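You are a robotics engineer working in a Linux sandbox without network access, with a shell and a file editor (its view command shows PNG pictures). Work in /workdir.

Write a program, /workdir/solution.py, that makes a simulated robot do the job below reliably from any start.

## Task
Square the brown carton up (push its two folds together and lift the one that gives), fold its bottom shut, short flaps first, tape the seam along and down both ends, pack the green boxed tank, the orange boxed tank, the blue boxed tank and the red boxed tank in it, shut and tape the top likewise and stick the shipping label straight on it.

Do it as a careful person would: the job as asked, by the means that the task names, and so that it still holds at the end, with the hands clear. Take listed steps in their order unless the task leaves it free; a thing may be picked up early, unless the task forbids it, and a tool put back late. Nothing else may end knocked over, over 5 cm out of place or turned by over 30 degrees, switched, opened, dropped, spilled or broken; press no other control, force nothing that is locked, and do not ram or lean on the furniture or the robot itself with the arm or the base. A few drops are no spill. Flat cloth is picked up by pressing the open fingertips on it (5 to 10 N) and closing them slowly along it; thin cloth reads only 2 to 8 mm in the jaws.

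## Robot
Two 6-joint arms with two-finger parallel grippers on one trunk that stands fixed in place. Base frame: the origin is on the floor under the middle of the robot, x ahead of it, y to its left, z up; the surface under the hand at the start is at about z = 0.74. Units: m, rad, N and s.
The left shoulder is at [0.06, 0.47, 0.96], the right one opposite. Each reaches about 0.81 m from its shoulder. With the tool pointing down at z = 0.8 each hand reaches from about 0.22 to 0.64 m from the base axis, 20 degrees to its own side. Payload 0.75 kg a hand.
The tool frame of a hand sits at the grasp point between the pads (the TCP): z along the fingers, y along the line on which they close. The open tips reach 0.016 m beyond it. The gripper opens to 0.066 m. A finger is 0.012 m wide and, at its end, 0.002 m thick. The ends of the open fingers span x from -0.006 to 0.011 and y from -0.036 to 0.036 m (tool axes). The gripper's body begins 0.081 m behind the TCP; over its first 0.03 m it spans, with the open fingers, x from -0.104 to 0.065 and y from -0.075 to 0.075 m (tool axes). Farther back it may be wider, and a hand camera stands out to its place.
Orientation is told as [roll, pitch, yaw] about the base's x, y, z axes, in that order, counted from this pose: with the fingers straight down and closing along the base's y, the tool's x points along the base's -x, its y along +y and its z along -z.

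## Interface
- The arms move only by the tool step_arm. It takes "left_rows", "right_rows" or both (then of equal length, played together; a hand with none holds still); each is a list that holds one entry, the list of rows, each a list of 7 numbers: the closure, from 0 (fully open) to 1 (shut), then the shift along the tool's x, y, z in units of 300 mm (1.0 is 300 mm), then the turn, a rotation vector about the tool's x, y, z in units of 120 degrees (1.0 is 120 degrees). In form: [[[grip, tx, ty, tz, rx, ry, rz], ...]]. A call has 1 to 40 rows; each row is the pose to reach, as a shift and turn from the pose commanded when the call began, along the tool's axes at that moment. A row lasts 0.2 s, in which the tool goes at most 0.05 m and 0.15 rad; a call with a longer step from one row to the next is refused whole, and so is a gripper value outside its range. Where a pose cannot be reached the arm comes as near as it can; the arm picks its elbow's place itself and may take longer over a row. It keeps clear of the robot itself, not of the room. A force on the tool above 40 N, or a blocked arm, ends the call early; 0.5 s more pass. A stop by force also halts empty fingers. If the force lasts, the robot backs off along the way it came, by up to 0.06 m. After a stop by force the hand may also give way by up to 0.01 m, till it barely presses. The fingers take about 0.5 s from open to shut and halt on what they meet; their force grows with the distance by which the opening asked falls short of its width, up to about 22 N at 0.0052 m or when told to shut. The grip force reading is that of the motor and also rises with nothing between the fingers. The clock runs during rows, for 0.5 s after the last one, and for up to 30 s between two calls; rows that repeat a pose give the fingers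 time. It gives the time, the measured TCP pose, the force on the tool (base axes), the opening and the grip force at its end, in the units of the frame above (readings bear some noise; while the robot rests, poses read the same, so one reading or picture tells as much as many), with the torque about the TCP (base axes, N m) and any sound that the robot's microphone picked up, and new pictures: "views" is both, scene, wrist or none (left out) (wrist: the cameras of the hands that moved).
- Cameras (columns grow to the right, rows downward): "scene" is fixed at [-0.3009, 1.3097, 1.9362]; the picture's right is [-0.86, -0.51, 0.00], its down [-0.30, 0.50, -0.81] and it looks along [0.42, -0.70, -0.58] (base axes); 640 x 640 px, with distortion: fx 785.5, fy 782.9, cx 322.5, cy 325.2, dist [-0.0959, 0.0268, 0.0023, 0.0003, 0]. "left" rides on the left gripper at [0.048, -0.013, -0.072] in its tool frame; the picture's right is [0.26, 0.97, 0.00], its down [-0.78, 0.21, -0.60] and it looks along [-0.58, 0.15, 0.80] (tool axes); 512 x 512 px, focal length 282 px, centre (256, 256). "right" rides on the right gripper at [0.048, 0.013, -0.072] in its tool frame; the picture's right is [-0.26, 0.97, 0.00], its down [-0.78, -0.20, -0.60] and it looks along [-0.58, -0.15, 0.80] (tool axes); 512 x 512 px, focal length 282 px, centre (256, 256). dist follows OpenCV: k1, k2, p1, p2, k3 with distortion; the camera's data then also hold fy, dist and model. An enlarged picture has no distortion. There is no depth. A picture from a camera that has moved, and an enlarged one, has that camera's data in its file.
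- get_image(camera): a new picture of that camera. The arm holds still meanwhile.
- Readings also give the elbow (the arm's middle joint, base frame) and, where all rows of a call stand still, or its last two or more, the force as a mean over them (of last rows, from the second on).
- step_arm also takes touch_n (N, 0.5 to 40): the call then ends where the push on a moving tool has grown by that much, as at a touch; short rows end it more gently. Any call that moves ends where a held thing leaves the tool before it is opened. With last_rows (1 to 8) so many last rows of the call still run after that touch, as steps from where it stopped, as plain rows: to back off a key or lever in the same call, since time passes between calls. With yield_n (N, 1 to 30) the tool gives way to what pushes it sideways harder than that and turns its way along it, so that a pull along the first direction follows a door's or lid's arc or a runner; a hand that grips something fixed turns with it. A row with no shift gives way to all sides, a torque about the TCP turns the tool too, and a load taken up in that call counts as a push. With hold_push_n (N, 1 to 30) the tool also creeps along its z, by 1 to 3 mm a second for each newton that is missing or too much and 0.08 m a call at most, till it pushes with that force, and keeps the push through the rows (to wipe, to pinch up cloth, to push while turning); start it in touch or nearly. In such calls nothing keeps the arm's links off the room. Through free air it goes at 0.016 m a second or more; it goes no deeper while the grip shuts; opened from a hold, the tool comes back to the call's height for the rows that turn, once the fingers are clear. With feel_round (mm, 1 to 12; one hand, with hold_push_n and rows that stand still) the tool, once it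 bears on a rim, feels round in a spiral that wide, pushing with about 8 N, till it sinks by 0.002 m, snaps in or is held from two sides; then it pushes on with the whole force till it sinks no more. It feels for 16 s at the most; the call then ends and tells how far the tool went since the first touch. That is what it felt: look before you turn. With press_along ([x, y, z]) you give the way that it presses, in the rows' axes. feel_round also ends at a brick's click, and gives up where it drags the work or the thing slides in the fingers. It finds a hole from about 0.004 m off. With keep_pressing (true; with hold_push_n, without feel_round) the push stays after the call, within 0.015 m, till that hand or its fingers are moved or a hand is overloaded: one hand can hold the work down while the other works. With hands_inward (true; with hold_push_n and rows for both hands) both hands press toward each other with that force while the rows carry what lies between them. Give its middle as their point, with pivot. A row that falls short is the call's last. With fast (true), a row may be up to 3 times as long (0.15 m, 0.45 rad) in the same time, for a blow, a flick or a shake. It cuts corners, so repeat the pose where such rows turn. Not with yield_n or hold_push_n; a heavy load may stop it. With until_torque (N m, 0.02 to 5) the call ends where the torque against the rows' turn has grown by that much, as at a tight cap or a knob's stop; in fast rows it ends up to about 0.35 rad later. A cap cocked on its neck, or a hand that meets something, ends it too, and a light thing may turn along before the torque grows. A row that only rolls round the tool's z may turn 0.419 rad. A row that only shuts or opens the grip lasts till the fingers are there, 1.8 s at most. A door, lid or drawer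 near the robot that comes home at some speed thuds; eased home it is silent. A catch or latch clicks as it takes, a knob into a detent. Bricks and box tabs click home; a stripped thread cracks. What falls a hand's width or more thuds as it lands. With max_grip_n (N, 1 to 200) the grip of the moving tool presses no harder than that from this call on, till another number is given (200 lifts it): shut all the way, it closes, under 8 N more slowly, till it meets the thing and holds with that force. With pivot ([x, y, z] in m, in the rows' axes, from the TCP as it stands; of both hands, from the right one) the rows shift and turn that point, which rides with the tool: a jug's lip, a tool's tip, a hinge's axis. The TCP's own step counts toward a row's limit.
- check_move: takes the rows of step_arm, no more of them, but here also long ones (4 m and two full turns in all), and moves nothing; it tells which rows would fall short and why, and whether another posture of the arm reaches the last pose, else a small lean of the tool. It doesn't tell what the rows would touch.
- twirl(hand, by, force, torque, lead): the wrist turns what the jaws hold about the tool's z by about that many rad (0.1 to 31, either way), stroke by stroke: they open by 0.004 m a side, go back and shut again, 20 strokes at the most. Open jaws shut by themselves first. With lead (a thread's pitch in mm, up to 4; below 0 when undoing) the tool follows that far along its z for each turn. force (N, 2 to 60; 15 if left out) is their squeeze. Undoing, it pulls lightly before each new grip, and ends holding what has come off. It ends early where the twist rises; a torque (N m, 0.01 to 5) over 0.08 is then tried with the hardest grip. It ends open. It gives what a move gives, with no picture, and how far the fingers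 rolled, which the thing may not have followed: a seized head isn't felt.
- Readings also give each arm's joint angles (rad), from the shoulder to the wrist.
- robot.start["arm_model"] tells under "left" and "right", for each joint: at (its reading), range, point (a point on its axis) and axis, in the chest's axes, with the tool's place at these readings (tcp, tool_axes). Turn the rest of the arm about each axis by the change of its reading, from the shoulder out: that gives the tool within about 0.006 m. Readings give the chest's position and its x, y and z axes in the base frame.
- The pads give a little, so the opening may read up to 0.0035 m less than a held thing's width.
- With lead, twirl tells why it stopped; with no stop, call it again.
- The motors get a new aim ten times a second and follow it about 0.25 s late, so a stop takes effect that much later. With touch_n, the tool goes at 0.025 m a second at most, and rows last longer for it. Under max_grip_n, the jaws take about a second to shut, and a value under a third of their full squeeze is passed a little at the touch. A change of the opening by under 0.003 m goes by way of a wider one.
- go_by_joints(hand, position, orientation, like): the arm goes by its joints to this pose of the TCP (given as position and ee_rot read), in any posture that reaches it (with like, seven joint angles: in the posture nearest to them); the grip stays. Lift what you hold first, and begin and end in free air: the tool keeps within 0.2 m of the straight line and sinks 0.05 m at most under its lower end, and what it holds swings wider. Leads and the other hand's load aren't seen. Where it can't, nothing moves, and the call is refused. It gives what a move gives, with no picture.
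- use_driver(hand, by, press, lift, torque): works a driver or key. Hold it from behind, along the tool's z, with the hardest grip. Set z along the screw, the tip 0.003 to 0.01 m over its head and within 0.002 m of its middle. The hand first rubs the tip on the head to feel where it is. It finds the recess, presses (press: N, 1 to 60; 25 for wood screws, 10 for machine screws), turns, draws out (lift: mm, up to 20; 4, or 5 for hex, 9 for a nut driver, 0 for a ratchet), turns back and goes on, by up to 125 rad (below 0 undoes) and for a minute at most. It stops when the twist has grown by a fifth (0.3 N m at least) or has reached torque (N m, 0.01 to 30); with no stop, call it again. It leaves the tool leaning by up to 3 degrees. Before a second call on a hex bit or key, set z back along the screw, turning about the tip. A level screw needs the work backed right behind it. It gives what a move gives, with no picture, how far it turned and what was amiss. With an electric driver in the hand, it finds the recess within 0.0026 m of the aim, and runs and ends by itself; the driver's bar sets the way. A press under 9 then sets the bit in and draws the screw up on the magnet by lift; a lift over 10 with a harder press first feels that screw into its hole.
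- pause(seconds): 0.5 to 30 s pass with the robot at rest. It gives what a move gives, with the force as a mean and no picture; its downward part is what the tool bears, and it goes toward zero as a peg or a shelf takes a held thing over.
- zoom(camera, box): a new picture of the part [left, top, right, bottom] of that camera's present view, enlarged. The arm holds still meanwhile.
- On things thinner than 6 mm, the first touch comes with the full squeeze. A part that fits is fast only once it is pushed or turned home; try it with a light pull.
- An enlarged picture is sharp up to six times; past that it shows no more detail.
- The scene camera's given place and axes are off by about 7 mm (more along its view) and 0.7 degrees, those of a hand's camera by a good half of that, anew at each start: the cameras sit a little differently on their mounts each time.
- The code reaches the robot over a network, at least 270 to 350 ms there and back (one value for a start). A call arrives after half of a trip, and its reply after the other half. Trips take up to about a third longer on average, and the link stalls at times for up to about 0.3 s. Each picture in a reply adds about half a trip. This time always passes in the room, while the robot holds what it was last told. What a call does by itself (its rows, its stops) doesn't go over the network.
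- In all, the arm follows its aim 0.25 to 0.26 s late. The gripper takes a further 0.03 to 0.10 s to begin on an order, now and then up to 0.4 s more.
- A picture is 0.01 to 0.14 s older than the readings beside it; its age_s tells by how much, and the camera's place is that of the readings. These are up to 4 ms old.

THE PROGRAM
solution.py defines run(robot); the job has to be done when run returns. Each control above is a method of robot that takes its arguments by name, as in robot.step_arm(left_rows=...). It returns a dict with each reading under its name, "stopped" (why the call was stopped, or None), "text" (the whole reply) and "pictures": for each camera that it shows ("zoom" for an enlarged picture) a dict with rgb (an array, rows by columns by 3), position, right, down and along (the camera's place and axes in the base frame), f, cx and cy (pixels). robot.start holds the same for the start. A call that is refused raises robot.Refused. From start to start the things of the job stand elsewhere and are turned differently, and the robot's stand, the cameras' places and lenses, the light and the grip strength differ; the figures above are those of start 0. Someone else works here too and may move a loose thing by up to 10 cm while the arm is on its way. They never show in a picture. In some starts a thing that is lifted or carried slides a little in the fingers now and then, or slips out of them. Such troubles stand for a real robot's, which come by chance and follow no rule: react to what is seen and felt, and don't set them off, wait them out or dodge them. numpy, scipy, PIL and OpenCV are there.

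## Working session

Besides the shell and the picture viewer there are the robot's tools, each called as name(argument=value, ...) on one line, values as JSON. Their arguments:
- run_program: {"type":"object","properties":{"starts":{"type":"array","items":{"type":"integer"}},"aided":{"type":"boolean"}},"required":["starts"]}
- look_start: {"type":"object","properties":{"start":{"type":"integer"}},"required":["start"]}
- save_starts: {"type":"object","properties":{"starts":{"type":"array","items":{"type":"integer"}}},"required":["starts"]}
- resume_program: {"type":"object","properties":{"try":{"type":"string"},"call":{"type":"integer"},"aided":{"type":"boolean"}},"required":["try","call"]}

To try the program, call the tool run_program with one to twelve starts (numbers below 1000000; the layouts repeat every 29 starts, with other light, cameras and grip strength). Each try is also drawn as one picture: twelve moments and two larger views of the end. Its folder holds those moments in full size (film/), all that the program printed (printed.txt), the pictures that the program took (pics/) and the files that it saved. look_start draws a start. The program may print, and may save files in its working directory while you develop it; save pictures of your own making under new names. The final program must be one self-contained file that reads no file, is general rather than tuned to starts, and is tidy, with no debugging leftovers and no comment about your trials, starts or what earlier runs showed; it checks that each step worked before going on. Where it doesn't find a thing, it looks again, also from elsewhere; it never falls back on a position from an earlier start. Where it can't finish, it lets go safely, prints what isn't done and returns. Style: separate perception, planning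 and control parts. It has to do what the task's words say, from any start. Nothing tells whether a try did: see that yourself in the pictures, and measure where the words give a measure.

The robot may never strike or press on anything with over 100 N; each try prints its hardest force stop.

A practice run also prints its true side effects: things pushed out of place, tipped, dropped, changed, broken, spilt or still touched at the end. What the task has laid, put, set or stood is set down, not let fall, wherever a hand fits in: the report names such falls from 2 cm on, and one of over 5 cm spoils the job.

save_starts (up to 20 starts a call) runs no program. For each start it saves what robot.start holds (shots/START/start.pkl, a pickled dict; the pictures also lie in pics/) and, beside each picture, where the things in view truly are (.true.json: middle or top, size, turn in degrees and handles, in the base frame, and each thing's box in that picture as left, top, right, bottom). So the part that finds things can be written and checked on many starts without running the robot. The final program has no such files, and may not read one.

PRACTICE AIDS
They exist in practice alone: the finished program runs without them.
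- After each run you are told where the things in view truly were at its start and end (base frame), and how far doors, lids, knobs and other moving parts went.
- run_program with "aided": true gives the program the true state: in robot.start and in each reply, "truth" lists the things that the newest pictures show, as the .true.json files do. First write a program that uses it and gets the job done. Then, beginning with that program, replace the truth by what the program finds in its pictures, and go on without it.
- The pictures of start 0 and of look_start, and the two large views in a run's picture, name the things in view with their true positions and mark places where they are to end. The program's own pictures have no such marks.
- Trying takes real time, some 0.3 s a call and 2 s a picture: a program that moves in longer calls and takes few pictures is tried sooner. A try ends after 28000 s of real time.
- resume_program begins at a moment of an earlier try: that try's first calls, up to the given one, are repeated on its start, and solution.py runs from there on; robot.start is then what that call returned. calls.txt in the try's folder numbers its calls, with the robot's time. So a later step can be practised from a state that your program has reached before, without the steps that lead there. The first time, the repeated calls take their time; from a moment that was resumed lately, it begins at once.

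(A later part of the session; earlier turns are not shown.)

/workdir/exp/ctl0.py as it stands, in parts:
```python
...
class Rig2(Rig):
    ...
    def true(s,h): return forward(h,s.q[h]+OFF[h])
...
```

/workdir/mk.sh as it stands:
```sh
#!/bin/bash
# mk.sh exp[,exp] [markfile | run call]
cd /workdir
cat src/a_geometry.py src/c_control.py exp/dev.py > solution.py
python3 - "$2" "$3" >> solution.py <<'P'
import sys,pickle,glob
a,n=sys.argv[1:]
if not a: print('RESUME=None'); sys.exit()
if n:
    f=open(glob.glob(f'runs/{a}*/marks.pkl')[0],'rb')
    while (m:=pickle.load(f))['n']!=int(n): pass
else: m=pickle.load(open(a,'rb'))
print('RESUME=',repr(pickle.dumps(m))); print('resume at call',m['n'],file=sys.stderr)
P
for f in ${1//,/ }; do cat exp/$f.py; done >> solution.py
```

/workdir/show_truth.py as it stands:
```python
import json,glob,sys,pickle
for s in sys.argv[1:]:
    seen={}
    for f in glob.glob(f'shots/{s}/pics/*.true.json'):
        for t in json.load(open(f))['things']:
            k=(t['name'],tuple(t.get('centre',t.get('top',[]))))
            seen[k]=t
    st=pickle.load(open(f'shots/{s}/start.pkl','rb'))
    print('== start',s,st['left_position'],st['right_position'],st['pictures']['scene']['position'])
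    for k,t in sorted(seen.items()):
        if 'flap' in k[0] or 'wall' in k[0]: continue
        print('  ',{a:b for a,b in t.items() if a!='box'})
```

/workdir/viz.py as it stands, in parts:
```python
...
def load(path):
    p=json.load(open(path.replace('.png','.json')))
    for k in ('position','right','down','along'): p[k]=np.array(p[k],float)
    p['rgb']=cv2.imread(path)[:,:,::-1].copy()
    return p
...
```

```bash
cd /workdir && cat sim/replica.py && cat loc.py && cat exp/kin.py
```

```text
"""My own rough MuJoCo replica of the cell, built from measurements, for designing motions."""
import mujoco,numpy as np,cv2,json,pickle,os
from scipy.spatial import ConvexHull
exec(open('/workdir/src/a_geometry.py').read())
K=np.array([62,240,210,78,37,12.0]); SAGK=np.array([43,380,330,60,150,30]); PLAY=np.array([0.003,0.011,0.009,0.002,0.002,0.003])
MASSES=((1,0.79,(0.02,0,0.2)),(2,0.73,(0,0,0.186)),(5,0.72,(-0.008,0,0.1)))
MOUNT={"left": pose([0.0485,-0.013,-0.0725],turn([-0.5437,-0.418,1.265])),"right": pose([0.0482,0.013,-0.072],turn([-0.4476,-0.5825,1.76]))}
MUF=float(os.environ.get("MUF",.4))
def S(v): return ' '.join(f'{x:.6g}' for x in np.ravel(v))
def Q(R): return S(np.roll(Rotation.from_matrix(R).as_quat(),1))
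def box(name,lo,hi,extra=''):
    lo,hi=np.array(lo,float),np.array(hi,float); return f'<geom name="{name}" type="box" pos="{S((lo+hi)/2)}" size="{S(abs(hi-lo)/2)}" {extra}/>'
def arm(h,play):
    c='class="arm"'; J=lambda j:f'<joint name="{h}{j}" axis="{S(JOINT_AXIS[j])}" frictionloss="{play[j]*K[j]}" damping="{K[j]*0.08}" armature="{[.15,.15,.1,.03,.02,.01][j]}" solreffriction="0.004 1" solimpfriction="0.999 0.9999 0.001"/>'
    s=1 if h=='right' else -1
    fing=''.join(f'<body name="{h}f{k}" gravcomp="1"><joint name="{h}f{k}" type="slide" axis="0 {1-2*k} 0" range="0 0.033" armature="1" damping="150"/><geom name="{h}.finger{k}" type="mesh" mesh="finger{k}" {c} mass="0.02" priority="1" friction="{MUF} 0.002 0.0001" condim="4"/></body>' for k in(0,1))
    return f'''<body pos="{S(SHOULDER[h])}" gravcomp="1">{J(0)}<geom name="{h}.base" type="cylinder" size="0.05 0.03" {c} mass=".2"/>
<body gravcomp="1">{J(1)}<geom name="{h}.upper" type="capsule" fromto="0 0 0.02 0 0 0.3" size="0.025" {c} mass=".79"/>
<body pos="{S(LINK[1])}" gravcomp="1">{J(2)}<geom name="{h}.elbow" size="0.045" {c} mass=".2"/><geom name="{h}.fore" type="capsule" fromto="0 0 0.03 0 0 0.26" size="0.028" {c} mass=".5"/>
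<body pos="0 0 0.3" gravcomp="1">{J(3)}<geom name="{h}.wrist" size="0.038" {c} mass=".1"/><body gravcomp="1">{J(4)}<geom name="{h}.wrist2" type="capsule" fromto="0 0 0 0 0 0.03" size="0.03" {c} mass=".1"/>
<body name="{h}tool" pos="0 0 {HAND_LENGTH}" gravcomp="1">{J(5)}
{box(h+'.motor',(-.03,-.03,-.165),(.03,.03,-.096),c+' mass=".35"')}{box(h+'.rail',(-.02,-.075,-.096),(.02,.075,-.072),c+' mass=".1"')}
{box(h+'.bracket',(-.104,-.024,-.137),(-.06,.024,-.092),c+' mass=".05"')}{box(h+'.strut',(-.06,-.012,-.137),(-.03,.012,-.115),c+' mass=".01"')}{box(h+'.cam',(.041,s*.015-.012,-.092),(.065,s*.015+.012,-.068),c+' mass=".01"')}{fing}
</body></body></body></body></body></body>'''.replace('class="arm"',f'class="arm" contype="{2 if s>0 else 4}" conaffinity="{5 if s>0 else 3}"')
def wall(name,L,H,inner,P):
    """frame: x along the wall from its hinge, y inward, z up"""
    m=lambda a:f'class="card" mass="{a*P["density"]}"'; out=box('carton.'+name,(0,-.003,-H),(L,0,H),m(L*2*H))
    for e,s in(('top',1),('bottom',-1)):
        out+=f'<body name="{name} {e}" pos="0 0 {s*H}"><joint name="{name} {e}" axis="{-s} 0 0" range="{P["flap_range"]}" stiffness="{P["kflap"]*L}" damping="{0.03*L}" frictionloss="{P["fr"]*L}" armature="2e-4" solreffriction="0.003 1" solimpfriction="0.9999 0.9999 0.001"/>'+box(f'carton.{name}-{e}',(.003,-.003,0),(L-.003,0,s*.0795),m(L*.08))+'</body>'
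    return out+inner
def carton(T,P):
    hinge=lambda n,s:f'<joint name="{n}" axis="0 0 {s}" ref="{np.pi/2}" range="{2*DEG} {P["wall_max"]*DEG}" stiffness="{P["kwall"] if n=="w0" else 0}" frictionloss="{P["fr"]*.38 if n=="w0" else 0}" damping="0.004" armature="2e-4" solreffriction="0.003 1" solimpfriction="0.9999 0.9999 0.001"/>'
    R=turn(EZ*np.pi/2); nest=lambda n,j,s,L,inner:f'<body name="{n}" pos="{L} 0 0" quat="{Q(R)}">{hinge(j,s)}{inner}</body>'
    x=nest('left','w0',-1,.25,wall('left',.16,.047,nest('back','w1',1,.16,wall('back',.25,.0505,nest('right','w2',-1,.25,wall('right',.16,.047,'',P)),P)),P))
    return f'<body name="front" pos="{S(T[:3,3])}" quat="{Q(T[:3,:3])}"><freejoint/>'+wall('front',.25,.0505,x,P)+'</body>'
PARAMS=dict(density=0.52,kwall=0.35,kflap=0.9,fr=0.16,keep=0.78,give=0.55,flap_range='-2.2 3.0',wall_max=135,mu=0.35,mu_card=0.4)
def layout(n):
    p=f'/workdir/sim/layouts.json'; return json.load(open(p))[str(n)]
class Robot:
    class Refused(Exception): pass
    def __init__(s,n=0,seed=0,noise=1.0,**over):
        P=s.P=dict(PARAMS,**over); L=s.L=layout(n); rng=s.rng=np.random.default_rng(seed); rx,ry=L['room']
        free=lambda name,c,yaw,g:f'<body name="{name}" pos="{S(c)}" quat="{Q(turn(EZ*yaw*DEG))}"><freejoint/>{g}</body>'
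        c,yaw=L['carton']; R=turn(EZ*(yaw+90)*DEG)@np.c_[EY,EZ,EX]; T=pose(np.array([c[0],c[1],.7431])-.125*R[:,0],R); th0=2*DEG
        if 'at' in P:   # x, y, yaw, turn about the long axis (0 lying, 90 bottom up, -90 upright), wall angle
            x,y,yaw,tip,th0=P['at']; th0*=DEG; R=turn(EZ*(yaw+90)*DEG)@turn(EY*tip*DEG)@np.c_[EY,EZ,EX]
            T=pose(np.array([x,y,{0:.7431,90:.8701,-90:.7936}[tip]])-.125*R[:,0]-(tip!=0)*.08*R[:,1],R)
        cols=dict(green='.2 .45 .15 1',orange='.9 .5 .1 1',blue='.1 .3 .7 1',red='.7 .15 .12 1')
        things=''.join(free('tank '+k,[*v[0][:2],.7611],v[1],box('tank.'+k,(-.0575,-.026,-.021),(.0575,.026,.021),f'mass=".08" rgba="{cols[k]}"')) for k,v in L['tanks'].items())
        things+=free('gun',[*L['gun'][0][:2],.7691],L['gun'][1],box('gun.handle',(-.1535,-.0295,-.015),(-.031,-.0075,.015),'mass=".06" rgba=".7 .1 .1 1"')+box('gun.plate',(-.041,-.04,-.029),(.08,.021,-.027),'mass=".05" rgba=".8 .8 .8 1"')+box('gun.plate2',(.08,-.055,-.029),(.14,-.03,-.027),'mass=".02" rgba=".8 .8 .8 1"')+'<geom name="gun.roll" type="cylinder" pos=".031 .009 0" size=".0535 .025" mass=".19" rgba=".7 .45 .15 1"/><geom name="gun.roller" type="cylinder" pos=".141 -.05 0" size=".012 .026" mass=".02" rgba=".1 .1 .1 1" priority="2" friction=".15"/>'+box('gun.blade',(.128,-.03,-.025),(.131,-.025,.025),'mass=".003"'))
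        lc,ly=L['label']; d=heading((ly+90)*DEG)
        things+=free('feeder',[*(np.array(lc)+.026*d)[:2],.7776],ly+90,box('feeder',(-.059,-.06,-.0375),(.059,.06,.0375),'mass=".6" rgba=".12 .13 .16 1"')+box('label',(-.083,-.038,.037),(.031,.038,.038),'mass=".001" rgba="1 1 1 1"'))
        st=box('table',(.24+rx,-.53+ry-.1,.70),(.78+rx,.5+ry,.74),'rgba=".6 .66 .72 1"')+box('stand',(-.2,-.65,.7),(.19,.65,.83),'rgba=".2 .2 .2 1"')+box('wall',(.8+rx,-1,.7),(.82+rx,1,1.2),'rgba=".85 .85 .8 1"')
        st+=f'<geom name="leaflet" type="box" pos="{.655+rx} {.26+ry} .873" size=".003 .21 .149" euler="0 0.47 0" rgba=".95 .95 .9 1"/>'
        fv=lambda k:S([[x,(1-2*k)*y,z] for z,xs,t in((.016,(-.002,.008),.002),(-.03,(-.019,.019),.022),(-.05,(-.027,.027),.0255),(-.072,(-.02,.02),.0255)) for x in xs for y in(0,t)])
        s.play={h:PLAY*(1+noise*rng.normal(0,.15,6)) for h in HANDS}; s.err={h:noise*rng.normal(0,.002,6) for h in HANDS}
        xml=f'''<mujoco><compiler angle="radian"/><option timestep="0.001" integrator="implicitfast" cone="elliptic" impratio="10"><flag multiccd="enable"/></option>
<default><geom friction="{P['mu']}" solref="0.003 1" solimp="0.97 0.995 0.0005"/><default class="arm"><geom rgba=".25 .25 .27 1" friction=".5"/></default><default class="card"><geom rgba=".72 .55 .35 1" friction="{min(P['mu'],P['mu_card'])}"/></default></default>
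<asset><mesh name="finger0" vertex="{fv(0)}"/><mesh name="finger1" vertex="{fv(1)}"/></asset>
<worldbody>{st}{things}{carton(T,P)}{''.join(arm(h,s.play[h]) for h in HANDS)}</worldbody>
<contact>{''.join(f'<exclude body1="{a}" body2="{b}"/>' for a,b in(('front','right'),('front','back'),('left','right')))}{''.join(f'<exclude body1="{h}f0" body2="{h}f1"/>' for h in HANDS)}</contact>
<equality><joint joint1="w1" joint2="w0" solref=".002 1" solimp=".999 .9999 .001"/><joint joint1="w2" joint2="w0" solref=".002 1" solimp=".999 .9999 .001"/>{''.join(f'<joint joint1="{h}f0" joint2="{h}f1" solref=".003 1" solimp=".99 .999 .001"/>' for h in HANDS)}</equality>
<actuator>{''.join(''.join(f'<position joint="{h}{j}" kp="{K[j]}"/>' for j in range(6))+''.join(f'<position joint="{h}f{k}" kp="8460" forcerange="-22 22"/>' for k in(0,1)) for h in HANDS)}</actuator></mujoco>'''
        m=s.m=mujoco.MjModel.from_xml_string(xml); d=s.d=mujoco.MjData(m)
        s.adr={h:m.joint(h+'0').qposadr[0] for h in HANDS}; s.dof={h:m.joint(h+'0').dofadr[0] for h in HANDS}
        s.flaps=[f'{w} {e}' for e in('bottom','top') for w in('front','left','back','right')]
        s.creases=np.array([m.joint(n).qposadr[0] for n in['w0']+s.flaps]); m.qpos_spring[s.creases]=0; m.qpos_spring[s.creases[0]]=th0+((.085*np.cos(th0)-.05)/P['kwall'] if 'at' in P and P['at'][3]==0 else 0)
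        for n in('w0','w1','w2'): d.joint(n).qpos=th0
        for i,(n,a) in enumerate(zip(s.flaps,P.get('flaps',[]))):
            d.joint(n).qpos=a*DEG; m.qpos_spring[s.creases[i+1]]=a*DEG
            if i<P.get('taped',0): m.joint(n).stiffness=30
        s.qc={}; s.cmd={}; s.grip={h:0 for h in HANDS}
        for h in HANDS:
            s.qc[h]=P['q0'][h] if 'q0' in P else joints_from_reading(h,L['q'][h]); s.cmd[h]=forward(h,s.qc[h]); d.qpos[s.adr[h]:s.adr[h]+8]=[*(s.qc[h]+s.err[h]),.033,.033]
        s.queue=[]; s.touched={}; s.frames=[]; s.hulls={}; s.hook=None; s.wait(0.5); d.time=0; s.frames=[]; s.first={t['id']:t for t in s.truth()}; s.start=s.reply()
        s.start['pictures']={}
    def tick(s):
        m,d=s.m,s.d; s.queue.append({h:(s.qc[h].copy(),s.grip[h]) for h in HANDS}); now=s.queue[0]
        if len(s.queue)>8: s.queue.pop(0)
        for i,h in enumerate(HANDS):
            q,c=now[h]; d.ctrl[8*i:8*i+8]=[*(q+s.err[h]),*[.033*(1-c)-(.003 if c>=1 else 0)]*2]
            if len(s.frames)==0 or round(d.time/.02)%5==0:
                F=link_frames(h,q); t=np.zeros(6)
                for l,ms,cc in MASSES:
                    p=apply(F[l],cc)
                    for j in range(1,l+1): r=p-F[j][:3,3]; a=F[j][:3,:3]@JOINT_AXIS[j]; t[j]+=9.81*ms*(r[0]*a[1]-r[1]*a[0])
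                d.qfrc_applied[s.dof[h]:s.dof[h]+6]=t*K/SAGK
        mujoco.mj_step(m,d,20)
        a=d.qpos[s.creases]; r=m.qpos_spring[s.creases]; k=np.r_[s.P["keep"],[.58]*8]
        m.qpos_spring[s.creases]=np.clip(r,k*(a-s.P['give']),np.maximum(k*(a+s.P['give']),a+.3))
        for g1,g2 in d.contact.geom[d.contact.dist<0]:
            s.touched.setdefault((g1,g2),[]).append(d.time)
        if round(d.time/.02)%10==0: s.frames.append((d.time,d.qpos.copy()))
        if s.hook: s.hook(s)
    def wait(s,t):
        for _ in range(round(t/.02)): s.tick()
    def q(s,h): return s.d.qpos[s.adr[h]:s.adr[h]+6]-s.err[h]
    def wrench(s,h):
        mujoco.mj_rnePostConstraint(s.m,s.d); root=s.m.body(h+'tool').rootid[0]
        return np.r_[s.d.cfrc_ext[s.m.body_rootid==root,3:].sum(0),0,0,0]
    def body(s,n): b=s.d.body(n); return pose(b.xpos,b.xmat.reshape(3,3))
    def truth(s):
        def one(name,id,T,**k): return dict(name=name,id=id,centre=T[:3,3].round(3).tolist(),yaw=round(np.arctan2(T[1,0],T[0,0])/DEG),tilt=round(np.arccos(np.clip(T[2,2],-1,1))/DEG),pose=T,**k)
        F=s.body('front'); th=round(s.d.joint('w0').qpos[0]/DEG,1)
        out=[one('brown carton','carton',F@pose([.125,-.0015,0],np.c_[-EX,EZ,EY]))]
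        for w,L in(('left',.16),('back',.25),('right',.16)): out.append(dict(name=f'brown carton {w} wall',id=w,now=round(180-th,1) if w=='back' else th,centre=apply(s.body(w),[L/2,-.0015,0]).tolist(),axis=(-F[:3,2]).tolist()))
        for n in s.flaps:
            L=.25 if n[0] in'fb' else .16; B=s.body(n); out.append(dict(name=f'brown carton {n} flap',id=n,now=round(s.d.joint(n).qpos[0]/DEG,1),pivot=apply(B,[L/2,0,0]).tolist()))
        G=s.body('gun'); out.append(one('red tape gun','gun',G,handles=[apply(G,[-.0935,-.018,0]).tolist()]))
        out+=[one('boxed tank',k,s.body('tank '+k)) for k in s.L['tanks']]; out.append(one('shipping label','label',s.body('feeder')@pose([-.026,0,.0375],turn(-EZ*np.pi/2))))
        return out
    def reply(s,stopped=None):
        r=dict(stopped=stopped,text='',time=round(s.d.time,1),truth=s.truth())
        for h in HANDS:
            T=forward(h,s.q(h)); w=s.wrench(h)
            r.update({h+'_position':T[:3,3].tolist(),h+'_ee_rot':rotation_to_reading(T[:3,:3]),h+'_joint angles':np.round(joints_to_reading(h,s.q(h)),3).tolist(),h+'_ft_force':w[:3].round(1).tolist(),h+'_wrist_torque':w[3:].round(2).tolist(),h+'_width':round(s.d.qpos[s.adr[h]+6:s.adr[h]+8].sum(),4),h+'_grasp_force':0})
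        return r
    def solve(s,h,T,near):
        q,sp=nearest_posture(h,T,near); lim=np.minimum(q-JOINT_LOW,JOINT_HIGH-q)
        if sp<0 or lim.min()<0: s.bad(h,'REACH' if sp<0 else f'LIMIT{lim.argmin()}')
        return np.clip(q,JOINT_LOW,JOINT_HIGH)
    def bad(s,h,w): s.touched.setdefault((h,w),[]).append(s.d.time)
    def glide(s,to,t):
        a={h:s.qc[h] for h in to}; n=round(t/.02)
        for i in range(n):
            for h in to: s.qc[h]=a[h]+(to[h]-a[h])*(i+1)/n
            s.tick()
    def step_arm(s,**k):
        s.wait(.16); hs=[h for h in HANDS if h+'_rows' in k]; c0=dict(s.cmd); stopped=None
        for h in hs:
            if 'max_grip_n' in k: f=min(22,k['max_grip_n']); i=8*HANDS.index(h)+6; s.m.actuator_forcerange[i:i+2]=[-f,22]
        for i in range(len(k[hs[0]+'_rows'][0])):
            to={}; t=.2
            if k.get('hands_inward'):
                u=unit(s.cmd['left'][:3,3]-s.cmd['right'][:3,3])
                for h,v in(('left',-u),('right',u)): e=v*.0004*(k['hold_push_n']+2+s.wrench(h)[:3]@v); c0[h]=shifted(c0[h],e); s.cmd[h]=shifted(s.cmd[h],e)
            for h in hs:
                r=np.array(k[h+'_rows'][0][i]); T=c0[h]@pose(r[1:4]*.3,turn(r[4:]*120*DEG)); dd,da=apart(T,s.cmd[h])
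                if dd>.0501 or da>.1501: raise s.Refused('step')
                to[h]=s.solve(h,T,s.qc[h]); jump=np.abs(to[h]-s.qc[h]).max(); t=max(t,jump/2)
                if jump>0.5: s.bad(h,'WHIRL')
                if r[0]!=s.grip[h] and dd<1e-4: t=.6
                s.cmd[h]=T; s.grip[h]=r[0]
            s.glide(to,t)
            if max(np.linalg.norm(s.wrench(h)[:3]) for h in hs)>40:
                stopped='the force on the tool passed its limit'
                for h in hs: s.qc[h]=s.q(h).copy(); s.cmd[h]=forward(h,s.qc[h])
                break
        s.wait(.5); r=s.reply(stopped); s.wait(.16); return r
    def go_by_joints(s,hand,position,orientation,like=None):
        T=pose(position,rotation_from_reading(orientation)); q=s.solve(hand,T,joints_from_reading(hand,like)); s.cmd[hand]=T
        s.glide({hand:q},max(1.2,np.abs(q-s.qc[hand]).max()/1.2)); s.wait(.8); return s.reply()
    def pause(s,seconds): s.wait(seconds); return s.reply()
    def get_image(s,camera,box=None):
        r=s.reply(); r['pictures']={n:dict(rgb=np.zeros((512,512,3),np.uint8),f=282,cx=256,cy=256) for n in(camera,'zoom')}; return r
    zoom=get_image
    # ---- reports and drawing
    def report(s):
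        out={}
        for (a,b),ts in s.touched.items():
            if not isinstance(a,str):
                a,b=sorted([s.m.geom(a).name,s.m.geom(b).name]); ga,gb=a.split('.')[0],b.split('.')[0]
                if ga==gb=='carton' or ('table' in(a,b) and not {ga,gb}&set(HANDS)) or ('finger' in b and ga in('carton','gun')): continue
                if ga in('carton','gun') and gb not in HANDS: a=ga
            out.setdefault(f'{a}~{b}',[]).extend(ts)
        print('CONTACTS',*[f'{k}@{min(v):.1f}-{max(v):.1f}' for k,v in sorted(out.items(),key=lambda kv:min(kv[1]))])
        print('MOVED',*[f"{t['id']} {1000*np.linalg.norm(np.subtract(t['centre'],s.first[t['id']]['centre'])):.0f}" for t in s.truth() if 'yaw' in t and np.linalg.norm(np.subtract(t['centre'],s.first[t['id']]['centre']))>.004])
    def hull(s,g):
        if g not in s.hulls:
            m=s.m; z=m.geom_size[g]; t=m.geom_type[g]; A=np.arange(10)*np.pi/5
            if t==6: V=np.array([[x,y,w] for x in(-1,1) for y in(-1,1) for w in(-1,1)])*z
            elif t==7: i=m.geom_dataid[g]; V=m.mesh_vert[m.mesh_vertadr[i]:][:m.mesh_vertnum[i]].astype(float)
            else:
                rings=[(1,z[1])] if t==5 else [(1,z[1]*(t==3)+.3*z[0]),(.5,z[1]*(t==3)+.9*z[0])]
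                V=np.array([[r*z[0]*np.cos(a),r*z[0]*np.sin(a),w*h] for a in A for r,h in rings for w in(-1,1)])
            E=np.unique(ConvexHull(V).equations.round(4),axis=0); s.hulls[g]=(V,[(e,np.where(abs(V@e[:3]+e[3])<3e-4)[0]) for e in E])
        return s.hulls[g]
    def draw(s,time,az=0,el=35,at=(.42,0,.86),span=.8,n=400):
        t,q=min(s.frames,key=lambda f:abs(f[0]-time)); d=mujoco.MjData(s.m); d.qpos=q; mujoco.mj_kinematics(s.m,d)
        R=axes(heading(az*DEG,el*DEG),y=-EZ-.01*heading(az*DEG)); im=np.full((n,n,3),235,np.uint8); Z=np.full((n,n),9.,np.float32); sc=n/span; light=unit([-.3,-.5,-.8])
        for g in range(s.m.ngeom):
            name=s.m.geom(g).name
            if name=='wall' or (name=='stand' and el<20 and abs(az)<60) or (name=='leaflet' and abs(az)>110): continue
            V,faces=s.hull(g); G=R.T@d.geom_xmat[g].reshape(3,3); W=V@G.T+R.T@(d.geom_xpos[g]-at); px=W[:,:2]*sc+n/2
            for e,idx in faces:
                nn=G@e[:3]
                if nn[2]>-1e-2: continue
                P=cv2.convexHull(px[idx].round().astype(np.int32))[:,0]; lo=np.clip(P.min(0),0,n); hi=np.clip(P.max(0)+1,0,n)
                if (hi<=lo).any(): continue
                M=np.zeros((hi[1]-lo[1],hi[0]-lo[0]),np.uint8); cv2.fillConvexPoly(M,P-lo,1)
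                if s.m.geom_type[g]>=6: cv2.polylines(M,[P-lo],True,2)
                v,u=np.mgrid[lo[1]:hi[1],lo[0]:hi[0]]; p=W[idx[0]]; z=np.clip(p[2]-(nn[0]*((u-n/2)/sc-p[0])+nn[1]*((v-n/2)/sc-p[1]))/nn[2],W[idx,2].min(),W[idx,2].max())
                zz=Z[lo[1]:hi[1],lo[0]:hi[0]]; ok=(M>0)&(z<zz); zz[ok]=z[ok]; col=s.m.geom_rgba[g][2::-1]*255*(.55+.6*max(0,nn@light))
                im[lo[1]:hi[1],lo[0]:hi[0]][ok]=np.clip(np.where(M[ok][:,None]==2,col*.55,col),0,255)
        cv2.putText(im,f'{t:.1f}',(3,14),0,.5,(0,0,200)); return im
    def film(s,times,cols=4,n=360,out='/tmp/m.png',views=({},)):
        ims=[s.draw(t,n=n,**v) for v in views for t in times]
        while len(ims)%cols: ims.append(0*ims[0])
        cv2.imwrite(out,np.vstack([np.hstack(ims[i:i+cols]) for i in range(0,len(ims),cols)]))
#!/usr/bin/env python3
"""loc.py [layout] [key=value..]: run solution.py on the local replica; t=1,2,3 draws those times; v=az,el,span"""
import sys,os,time,traceback; sys.path.insert(0,'/workdir/sim')
import replica,numpy as np
kw=dict(a.split('=') for a in sys.argv[1:] if '=' in a); pos=[a for a in sys.argv[1:] if '=' not in a]
times=kw.pop('t',None); views=kw.pop('v','20,35,0.8'); cols=int(kw.pop('cols',4)); px=int(kw.pop('n',330)); quiet=kw.pop('q',None); src=kw.pop('src','/workdir/solution.py')
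d=f'/tmp/loc{os.getpid()}'; os.makedirs(d,exist_ok=True); os.chdir(d)
S={'LOCAL':True}; exec(compile(open(src).read(),src,'exec'),S)
kw={k:eval(v) for k,v in kw.items()}
if S.get('RESUME'): kw['q0']={h:a['aim'] for h,a in S['pickle'].loads(S['RESUME'])['arms'].items()}
r=replica.Robot(int(pos[0]) if pos else 0,**kw); t0=time.time()
try: S['run'](r)
except Exception: traceback.print_exc(limit=-3)
if os.path.exists('log.txt'): os.system(f"sed 's/  */ /g' log.txt | tail -n {quiet or 200}")
r.report(); print(f'sim {r.d.time:.0f}s wall {time.time()-t0:.0f}s'); os.system(f'rm -r {d}')
if times:
    T=np.linspace(*eval(times.replace(':',','))) if ':' in times else eval('['+times+']')
    r.film(T,cols,px,views=[dict(zip(('az','el','span'),eval(v))) for v in views.split('/')])
exec(open('/workdir/src/a_geometry.py').read()); exec(open('/workdir/src/c_control.py').read())
np.set_printoptions(precision=2,suppress=True,linewidth=200)
def aim(az,dip,roll=0): return axes(heading(az*DEG,dip*DEG),x=heading(az*DEG,(dip+90)*DEG))@turn(EZ*roll*DEG)
def at_pt(P,R,pt=(0.003,0,0.016)): return pose(np.asarray(P)-R@np.asarray(pt),R)
def show(h,P,az,dip,roll):
    b,sp=postures(h,at_pt(P,aim(az,dip,roll))); print(h[0],P,az,dip,roll,np.round(b[0]/DEG).astype(int),np.round(b[1][3:]/DEG).astype(int),'spare',round(sp,3))
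```

```bash
cd /workdir && cat exp/gun2.py && cat exp/gun3.py && cat exp/recs.py && python3 -c "
import json
d=json.load(open('start0/pics/000_scene.json'));print(d)
" ; ls shots/0 shots/0/pics; python3 show_truth.py 2>/dev/null | head -60
```

```text
def run(robot):
    g=begin(robot); h='right'
    t=tr(g,'red tape gun'); G0=pose(t['centre'],turn(EZ*t['yaw']*DEG))
    L=at_pt([0.46,0.17,0.7425],aim(-90,60,0))
    g.move({'left':[shifted(g['left'].goal,[0,0.1,0.03]),shifted(L,[0,0,0.03])]},opening={h:0}); g.move({'left':L},speed=0.03); say(g,'left')
    look(g,'left')
    G=inverse(g[h].tool)@G0; iG=inverse(G)
    def st(tag): log(g.robot.n,tag,'roller',mm(apply(g[h].tool@G,ROLLER)),'F',g[h].force.round(),'Fl',g['left'].force.round(),g[h].width,gun_line(g,G))
    R1=gun_rot(180,75); path=[]; grip=g[h].tool[:3,3]
    for s in np.linspace(0,1,11)[1:]:
        R=blend(G0,pose((0,0,0),R1),s)[:3,:3]; F=pose(grip-R@iG[:3,3]+[0,0.05*s,0],R)
        F[2,3]+=0.74-apply(F,GUNPTS)[:,2].min()+max(0,s-0.65)*0.1
        path.append(F@iG)
    g[h].load=(0.45,apply(G,[0.02,-0.01,0]))
    g.move({h:path},spin=0.5); st('up')
    def P(x,z,psi): R=gun_rot(180,psi); return pose(np.array([x,0,z])-R@ROLLER,R)@iG
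    g.move({h:P(0.53,0.80,60)}); st('over'); mark(g,'over',dict(G=G))
    Z=(106,20,406,320); z0=0.7515+0.012
    g.move({h:P(0.53,z0-0.006,60)},speed=0.03); st('down'); look(g,'left',Z); mark(g,'down',dict(G=G))
    g.move({h:P(0.48,z0-0.006,60)},speed=0.03); st('drag'); look(g,'left',Z)
    g.move({h:P(0.43,z0-0.006,60)},speed=0.03); st('drag'); look(g,'left',Z); mark(g,'laid',dict(G=G))
    g.move({h:P(0.41,z0+0.03,60)},speed=0.03); st('lift'); look(g,'left',Z); shot(g,(0.45,0,0.8),0.35)
def run(robot):
    g=begin(robot); h='right'; G=g.extra['G']; iG=inverse(G); g[h].load=(0.33,g[h].load[1])
    def st(tag): log(g.robot.n,tag,'roller',mm(apply(g[h].tool@G,ROLLER)),'F',g[h].force.round(),'Fl',g['left'].force.round(),g[h].width,gun_line(g,G))
    def P(x,z,psi): R=turn(EX*-3.5*DEG)@gun_rot(180,psi); return pose(np.array([x,0.095,z])-R@ROLLER,R)@iG
    L=at_pt([0.44,0.18,0.742],aim(-90,45,0))
    g.move({'left':[shifted(g['left'].goal,[0,0,0.02]),shifted(L,[0,0,0.02]),L]},speed=0.05)
    Z=(56,0,456,400); z0=0.749+0.012; up={h:[0,0,0]}
    for psi,f,x0,x1 in ((81,20,0.47,0.41),(60,8,0.41,0.46),(134,8,0.42,0.39)):
        g.move({h:[shifted(g[h].goal,[0,0,0.02]),P(x0,z0+0.015,psi)]},speed=0.15,push=up)
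        g.move({h:P(x0,z0-0.008,psi)},speed=0.03)
        g.move({h:P(x0,z0-0.008,psi)},push={h:[0,0,-f]},rest=4); st(f'down {psi}')
        g.move({h:P(x1,z0-0.008,psi)},speed=0.03); st('drag'); look(g,'left',Z); mark(g,f'laid{psi}',dict(G=G))
        g.move({h:P(x1,z0+0.02,psi)},speed=0.03,push=up); st('lift'); look(g,'left',Z)
import pickle,numpy as np
exec(open('/workdir/src/a_geometry.py').read()); exec(open('/workdir/src/c_control.py').read())
np.set_printoptions(precision=4,suppress=True,linewidth=200)
def recs(run):
    f=open(f'/workdir/runs/{run}/rec.pkl','rb'); out=[]
    while True:
        try:
            x=pickle.load(f); out+=x if isinstance(x,list) else [x]
        except EOFError: return out
def with_commands(run):
    cmd={h:None for h in HANDS}
    for r in recs(run):
        a=r.get('args',{}); moved=[]
        if 'cmd' in r and 'tag' in r:
            if r.get('stopped'): return
            if r['tag'] in('move','joints'): r['n']=0; yield r,r['cmd'],list(HANDS)
            continue
        if r.get('call')=='go_by_joints':
            cmd[a['hand']]=pose(a['position'],rotation_from_reading(a['orientation'])); moved=[a['hand']]
        elif r.get('call')=='step_arm':
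            for h in HANDS:
                if h+'_rows' in a:
                    row=np.array(a[h+'_rows'][0][-1]); moved.append(h)
                    if cmd[h] is not None: cmd[h]=cmd[h]@pose(row[1:4]*.3,turn(row[4:]*120*DEG))
                    if r.get('stopped') or 'hold_push_n' in a: cmd[h]=None
            if 'back' in r['text']: cmd={h:None for h in HANDS}
        yield r,dict(cmd),moved
def cams(run):
    f=open(f'/workdir/runs/{run}/cams.pkl','rb'); out=[]
    while True:
        try: out.append(pickle.load(f))
        except EOFError: return out
def hit(c,u,v,n,d):
    r=c['cam'][:3,:3]@[(u-c['cx'])/c['f'],(v-c['cy'])/c['f'],1]; o=c['cam'][:3,3]
    return o+r*(d-o@n)/(r@n)
{'position': [-0.3009, 1.3097, 1.9362], 'right': [-0.8591, -0.5118, 0.0], 'down': [-0.2992, 0.5022, -0.8113], 'along': [0.4152, -0.697, -0.5846], 'f': 785.5, 'cx': 322.5, 'cy': 325.2, 'fy': 782.9, 'dist': [-0.0959, 0.0268, 0.0023, 0.0003, 0], 'model': 'radial', 'age_s': 0.018}
shots/0:
pics
start.pkl

shots/0/pics:
000_left.json
000_left.png
000_left.true.json
000_right.json
000_right.png
000_right.true.json
000_scene.json
000_scene.png
000_scene.true.json
```

View /workdir/start0/pics/000_scene.png

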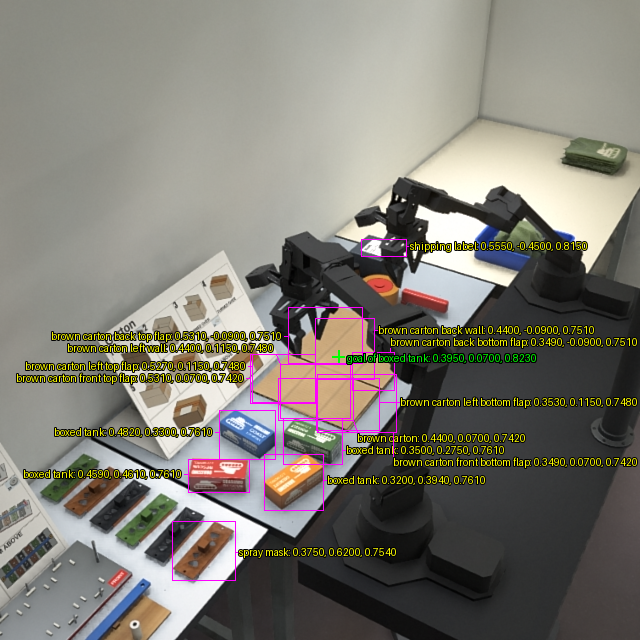

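```bash
cd /workdir && ./mk.sh stand,s2 runs/029_start0/mark_rest.pkl && ./loc.py 0 'at=(.449,.075,-91,0,23)' t=66:88:12 v=20,35,.9 n=300
```

```text
19 7s K0 th 22.8 . | . [449 75 741] -91 0 l[451 182 758] F[-4 3 12] r[ 444 -176 800] F[0 0 0]
20 9s K1 th 28.9 . | . [452 79 743] -90 1 l[452 178 760] F[0 5 3] r[ 449 -150 816] F[ 0 -6 0]
21 11s 55 th 54.2 . | . [450 61 786] -91 20 l[451 155 850] F[ 0 4 -1] r[ 446 -157 840] F[ 0 -4 0]
22 13s 80 th 82.4 . | . [453 41 802] -91 29 l[455 141 887] F[0 4 0] r[ 447 -147 872] F[ 0 -4 0]
23 15s 95 th 100.1 . | . [452 21 809] -91 33 l[454 129 897] F[0 5 1] r[ 448 -137 881] F[ 0 -4 1]
24 20s rolled th 103.9 . | . [366 19 949] -125 91 l[459 124 948] F[0 3 0] r[ 434 -133 948] F[ 0 -3 -1]
25 22s turned th 108.8 . | . [331 39 956] -162 99 l[467 75 949] F[1 1 0] r[ 309 -125 948] F[-1 -1 0]
26 25s down th 106.4 . | 0 0 4 0 [335 41 870] -162 90 l[469 79 867] F[1 2 1] r[ 308 -127 867] F[-2 -2 1]
27 26s over th 129.3 . | -2 0 3 0 [326 34 870] -174 90 l[465 47 866] F[2 2 0] r[315 -91 866] F[-2 -2 0]
28 29s released th 89.7 . | -1 0 3 0 [347 45 870] -154 90 l[481 129 866] F[0 0 0] r[ 300 -179 865] F[0 0 0]
30 33s squeezed th 88.6 . | -1 0 4 0 [352 46 870] -154 90 l[347 49 872] F[-2 5 2] r[ 418 -107 870] F[ 1 -5 0]
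34 39s aligned th 87.3 . | -1 0 4 0 [431 31 870] 155 90 l[440 64 871] F[0 0 0] r[ 341 -145 869] F[0 0 0]
[ 0.3931 -0.0412]
38 47s ready th 86.4 4 0 0 -2 | -1 0 4 0 [425 31 870] 157 90 l[264 20 978] F[0 0 0] r[ 539 -110 968] F[0 0 0]
39 50s 45 th 78.0 4 2 0 3 | -6 0 19 -2 [431 5 870] 162 91 l[272 -21 967] F[-12 5 6] r[ 521 -123 969] F[13 -6 4]
40 53s 90 th 77.6 -43 77 -36 74 | -1 -9 14 -3 [401 41 870] 165 91 l[316 -7 940] F[ 0 2 10] r[450 -65 937] F[ 2 -6 22]
41 55s both held th 78.5 -44 78 -37 75 | 1 -9 13 -3 [400 44 870] 165 91 l[316 -3 938] F[-2 4 11] r[448 -64 937] F[ 6 -9 27]
42 59s left off th 88.0 -31 118 -17 36 | 12 -9 5 -3 [379 67 869] 164 90 l[364 86 980] F[-1 0 2] r[395 -38 899] F[0 1 4]
43 61s trapped th 88.0 -18 118 -17 36 | 12 -9 5 -3 [379 67 869] 164 90 l[341 38 968] F[0 0 0] r[395 -38 899] F[0 1 4]
44 64s right off th 87.8 -18 59 -14 36 | 10 -9 6 -3 [379 64 869] 164 90 l[341 38 968] F[0 0 0] r[ 411 -167 977] F[0 0 0]
45 66s shut th 82.5 -14 59 -3 36 | 11 -9 6 -3 [377 73 869] 176 89 l[352 6 933] F[0 1 3] r[446 -99 930] F[0 0 0]
46 68s over seam th 80.8 -12 59 -4 36 | 9 -9 8 -3 [370 61 869] -178 90 l[344 -13 931] F[-1 5 6] r[ 451 -105 929] F[ 0 -4 1]
47 70s held th 80.8 -12 59 -4 36 | 8 -9 8 -3 [370 59 870] -179 90 l[345 -14 931] F[2 1 6] r[ 411 -171 1027] F[0 0 0]
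48 70s shot th 80.8 -12 59 -4 36 | 8 -9 8 -3 [370 59 870] -179 90
CONTACTS left.finger0~table@6.0-8.0 carton~stand@50.8-50.8 carton.back-bottom~right.cam@55.6-61.3 left~WHIRL@56.8-56.8 carton.front-bottom~left.cam@65.3-68.8 carton.front-bottom~left.rail@65.7-70.1 carton.front-bottom~left.motor@67.0-70.1
MOVED carton 152
sim 70s wall 8sresume at call 15
```

View /tmp/m.png

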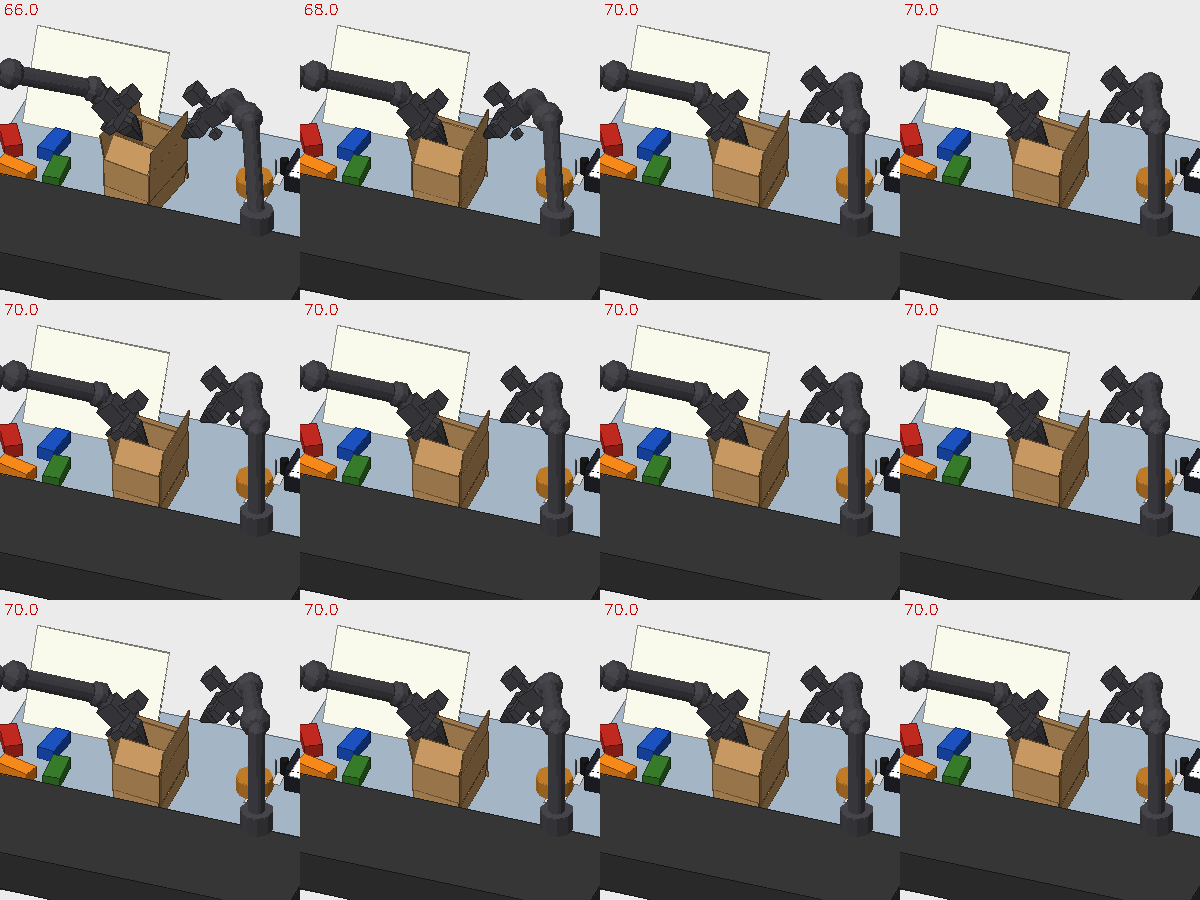

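```bash
cd /workdir && sed 's/  */ /g' runs/032_start0/log.txt; cat exp/s3.py; python3 - <<'E'
import json
for t in json.load(open('/workdir/shots/0/pics/000_scene.true.json')): print(json.dumps(t)[:330])
E
```

```text
28 61s 125 th 132.9 0 0 - 0 | 0 0 1 0 [322 -9 872] -132.0 90 l[416 92 868] F[-4 4 3] r[ 395 -101 870] F[ 4 0 -4]
29 63s released th 91.2 - 0 0 0 | - 0 1 0 [332 21 871] -114.0 90 l[380 156 868] F[ 2 -1 -4] r[ 439 -167 869] F[-5 -1 3]
35 78s squeezed th 89.9 . | 0 0 - 0 [341 23 871] -114.0 90 l[461 113 868] F[12 8 -4] r[ 359 -129 875] F[ -8 -17 8]
39 84s turned th 88.2 0 0 - 0 | 0 0 - 0 [335 -81 871] -59.0 90 l[335 70 869] F[-5 8 4] r[ 469 -155 874] F[ 2 -8 3]
40 86s let go th 87.8 . | - 0 - 0 [333 -79 871] -59.0 90 l[319 96 869] F[ 1 -3 -4] r[ 479 -175 871] F[-8 -2 1]
[ 0.4044 -0.0397]
46 99s ready th 87.8 . | - 0 - 0 [333 -79 871] -59.0 90 l[331 85 978] F[ 2 -2 2] r[ 479 -163 978] F[1 1 2]
47 101s 0 th 87.2 0 4 0 2 | - 0 1 0 [335 -84 871] -57.0 90 l[338 72 977] F[-4 6 -2] r[ 474 -155 975] F[11 3 1]
48 102s 5 th 86.6 0 7 0 5 | - 0 1 0 [335 -85 871] -56.0 90 l[340 68 976] F[-4 7 -2] r[ 473 -153 975] F[10 2 2]
49 103s 10 th 85.7 0 10 0 8 | - 0 1 0 [335 -86 871] -55.0 90 l[343 64 976] F[-4 7 -2] r[ 473 -150 975] F[11 2 2]
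50 104s 20 th 84.6 0 18 0 14 | - 0 1 0 [335 -87 871] -55.0 90 l[347 55 974] F[-5 9 -2] r[ 471 -147 975] F[11 0 2]
51 106s 90 th 85.9 -6 72 -6 73 | - 0 1 0 [337 -88 871] -55.0 90 l[370 23 938] F[-1 4 14] r[ 450 -110 937] F[ 2 -3 15]
52 108s back th 86.6 -2 41 -2 45 | - 0 1 0 [334 -87 871] -55.0 90 l[356 42 961] F[ 3 -6 0] r[ 454 -121 958] F[ 0 0 -2]
53 110s 115 th 87.6 -2 95 -1 107 | - 0 1 0 [337 -87 871] -56.0 90 l[370 27 918] F[-5 9 12] r[ 448 -109 909] F[2 0 6]
54 112s back th 87.4 -2 49 -1 55 | - 0 1 0 [337 -88 871] -56.0 90 l[355 43 958] F[ 4 -6 1] r[ 454 -120 957] F[ 2 2 -3]
55 115s 138 th 87.6 -2 98 -1 125 | - 0 1 0 [337 -88 871] -56.0 90 l[367 26 916] F[ 6 -9 19] r[ 447 -112 892] F[0 2 4]
56 115s shot th 87.6 -2 98 -1 125 | - 0 1 0 [337 -88 871] -56.0 90
57 117s back th 87.5 -2 54 -1 66 | - 0 1 0 [338 -90 871] -56.0 90 l[355 40 958] F[ 4 -6 0] r[ 454 -122 957] F[ 0 0 -2]
58 117s shot th 87.5 -2 54 -1 66 | - 0 1 0 [338 -90 871] -56.0 90
def run(robot):
    g=begin(robot); N=g.extra['N']; F=lambda a,r,lift=0:{h:N@fold_pose(s,a,r,.918,lift) for h,s in SIDE.items()}
    pts(g,'ready'); shot(g,apply(N,[-.08,.125,.96]),.16); shot(g,(.4,-.04,.93),.4)
    for a in(0,3,6,10,15):
        g.move(F(a,.055),speed=.03); pts(g,a); log([tr(g,f'brown carton {n} bottom flap') and tr(g,f'brown carton {n} bottom flap')['now'] for n in('front','left','back','right')])
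        if a in(6,15): shot(g,apply(N,[-.08,.125,.96]),.16); look(g,'left')
"time_s"
"things"
```

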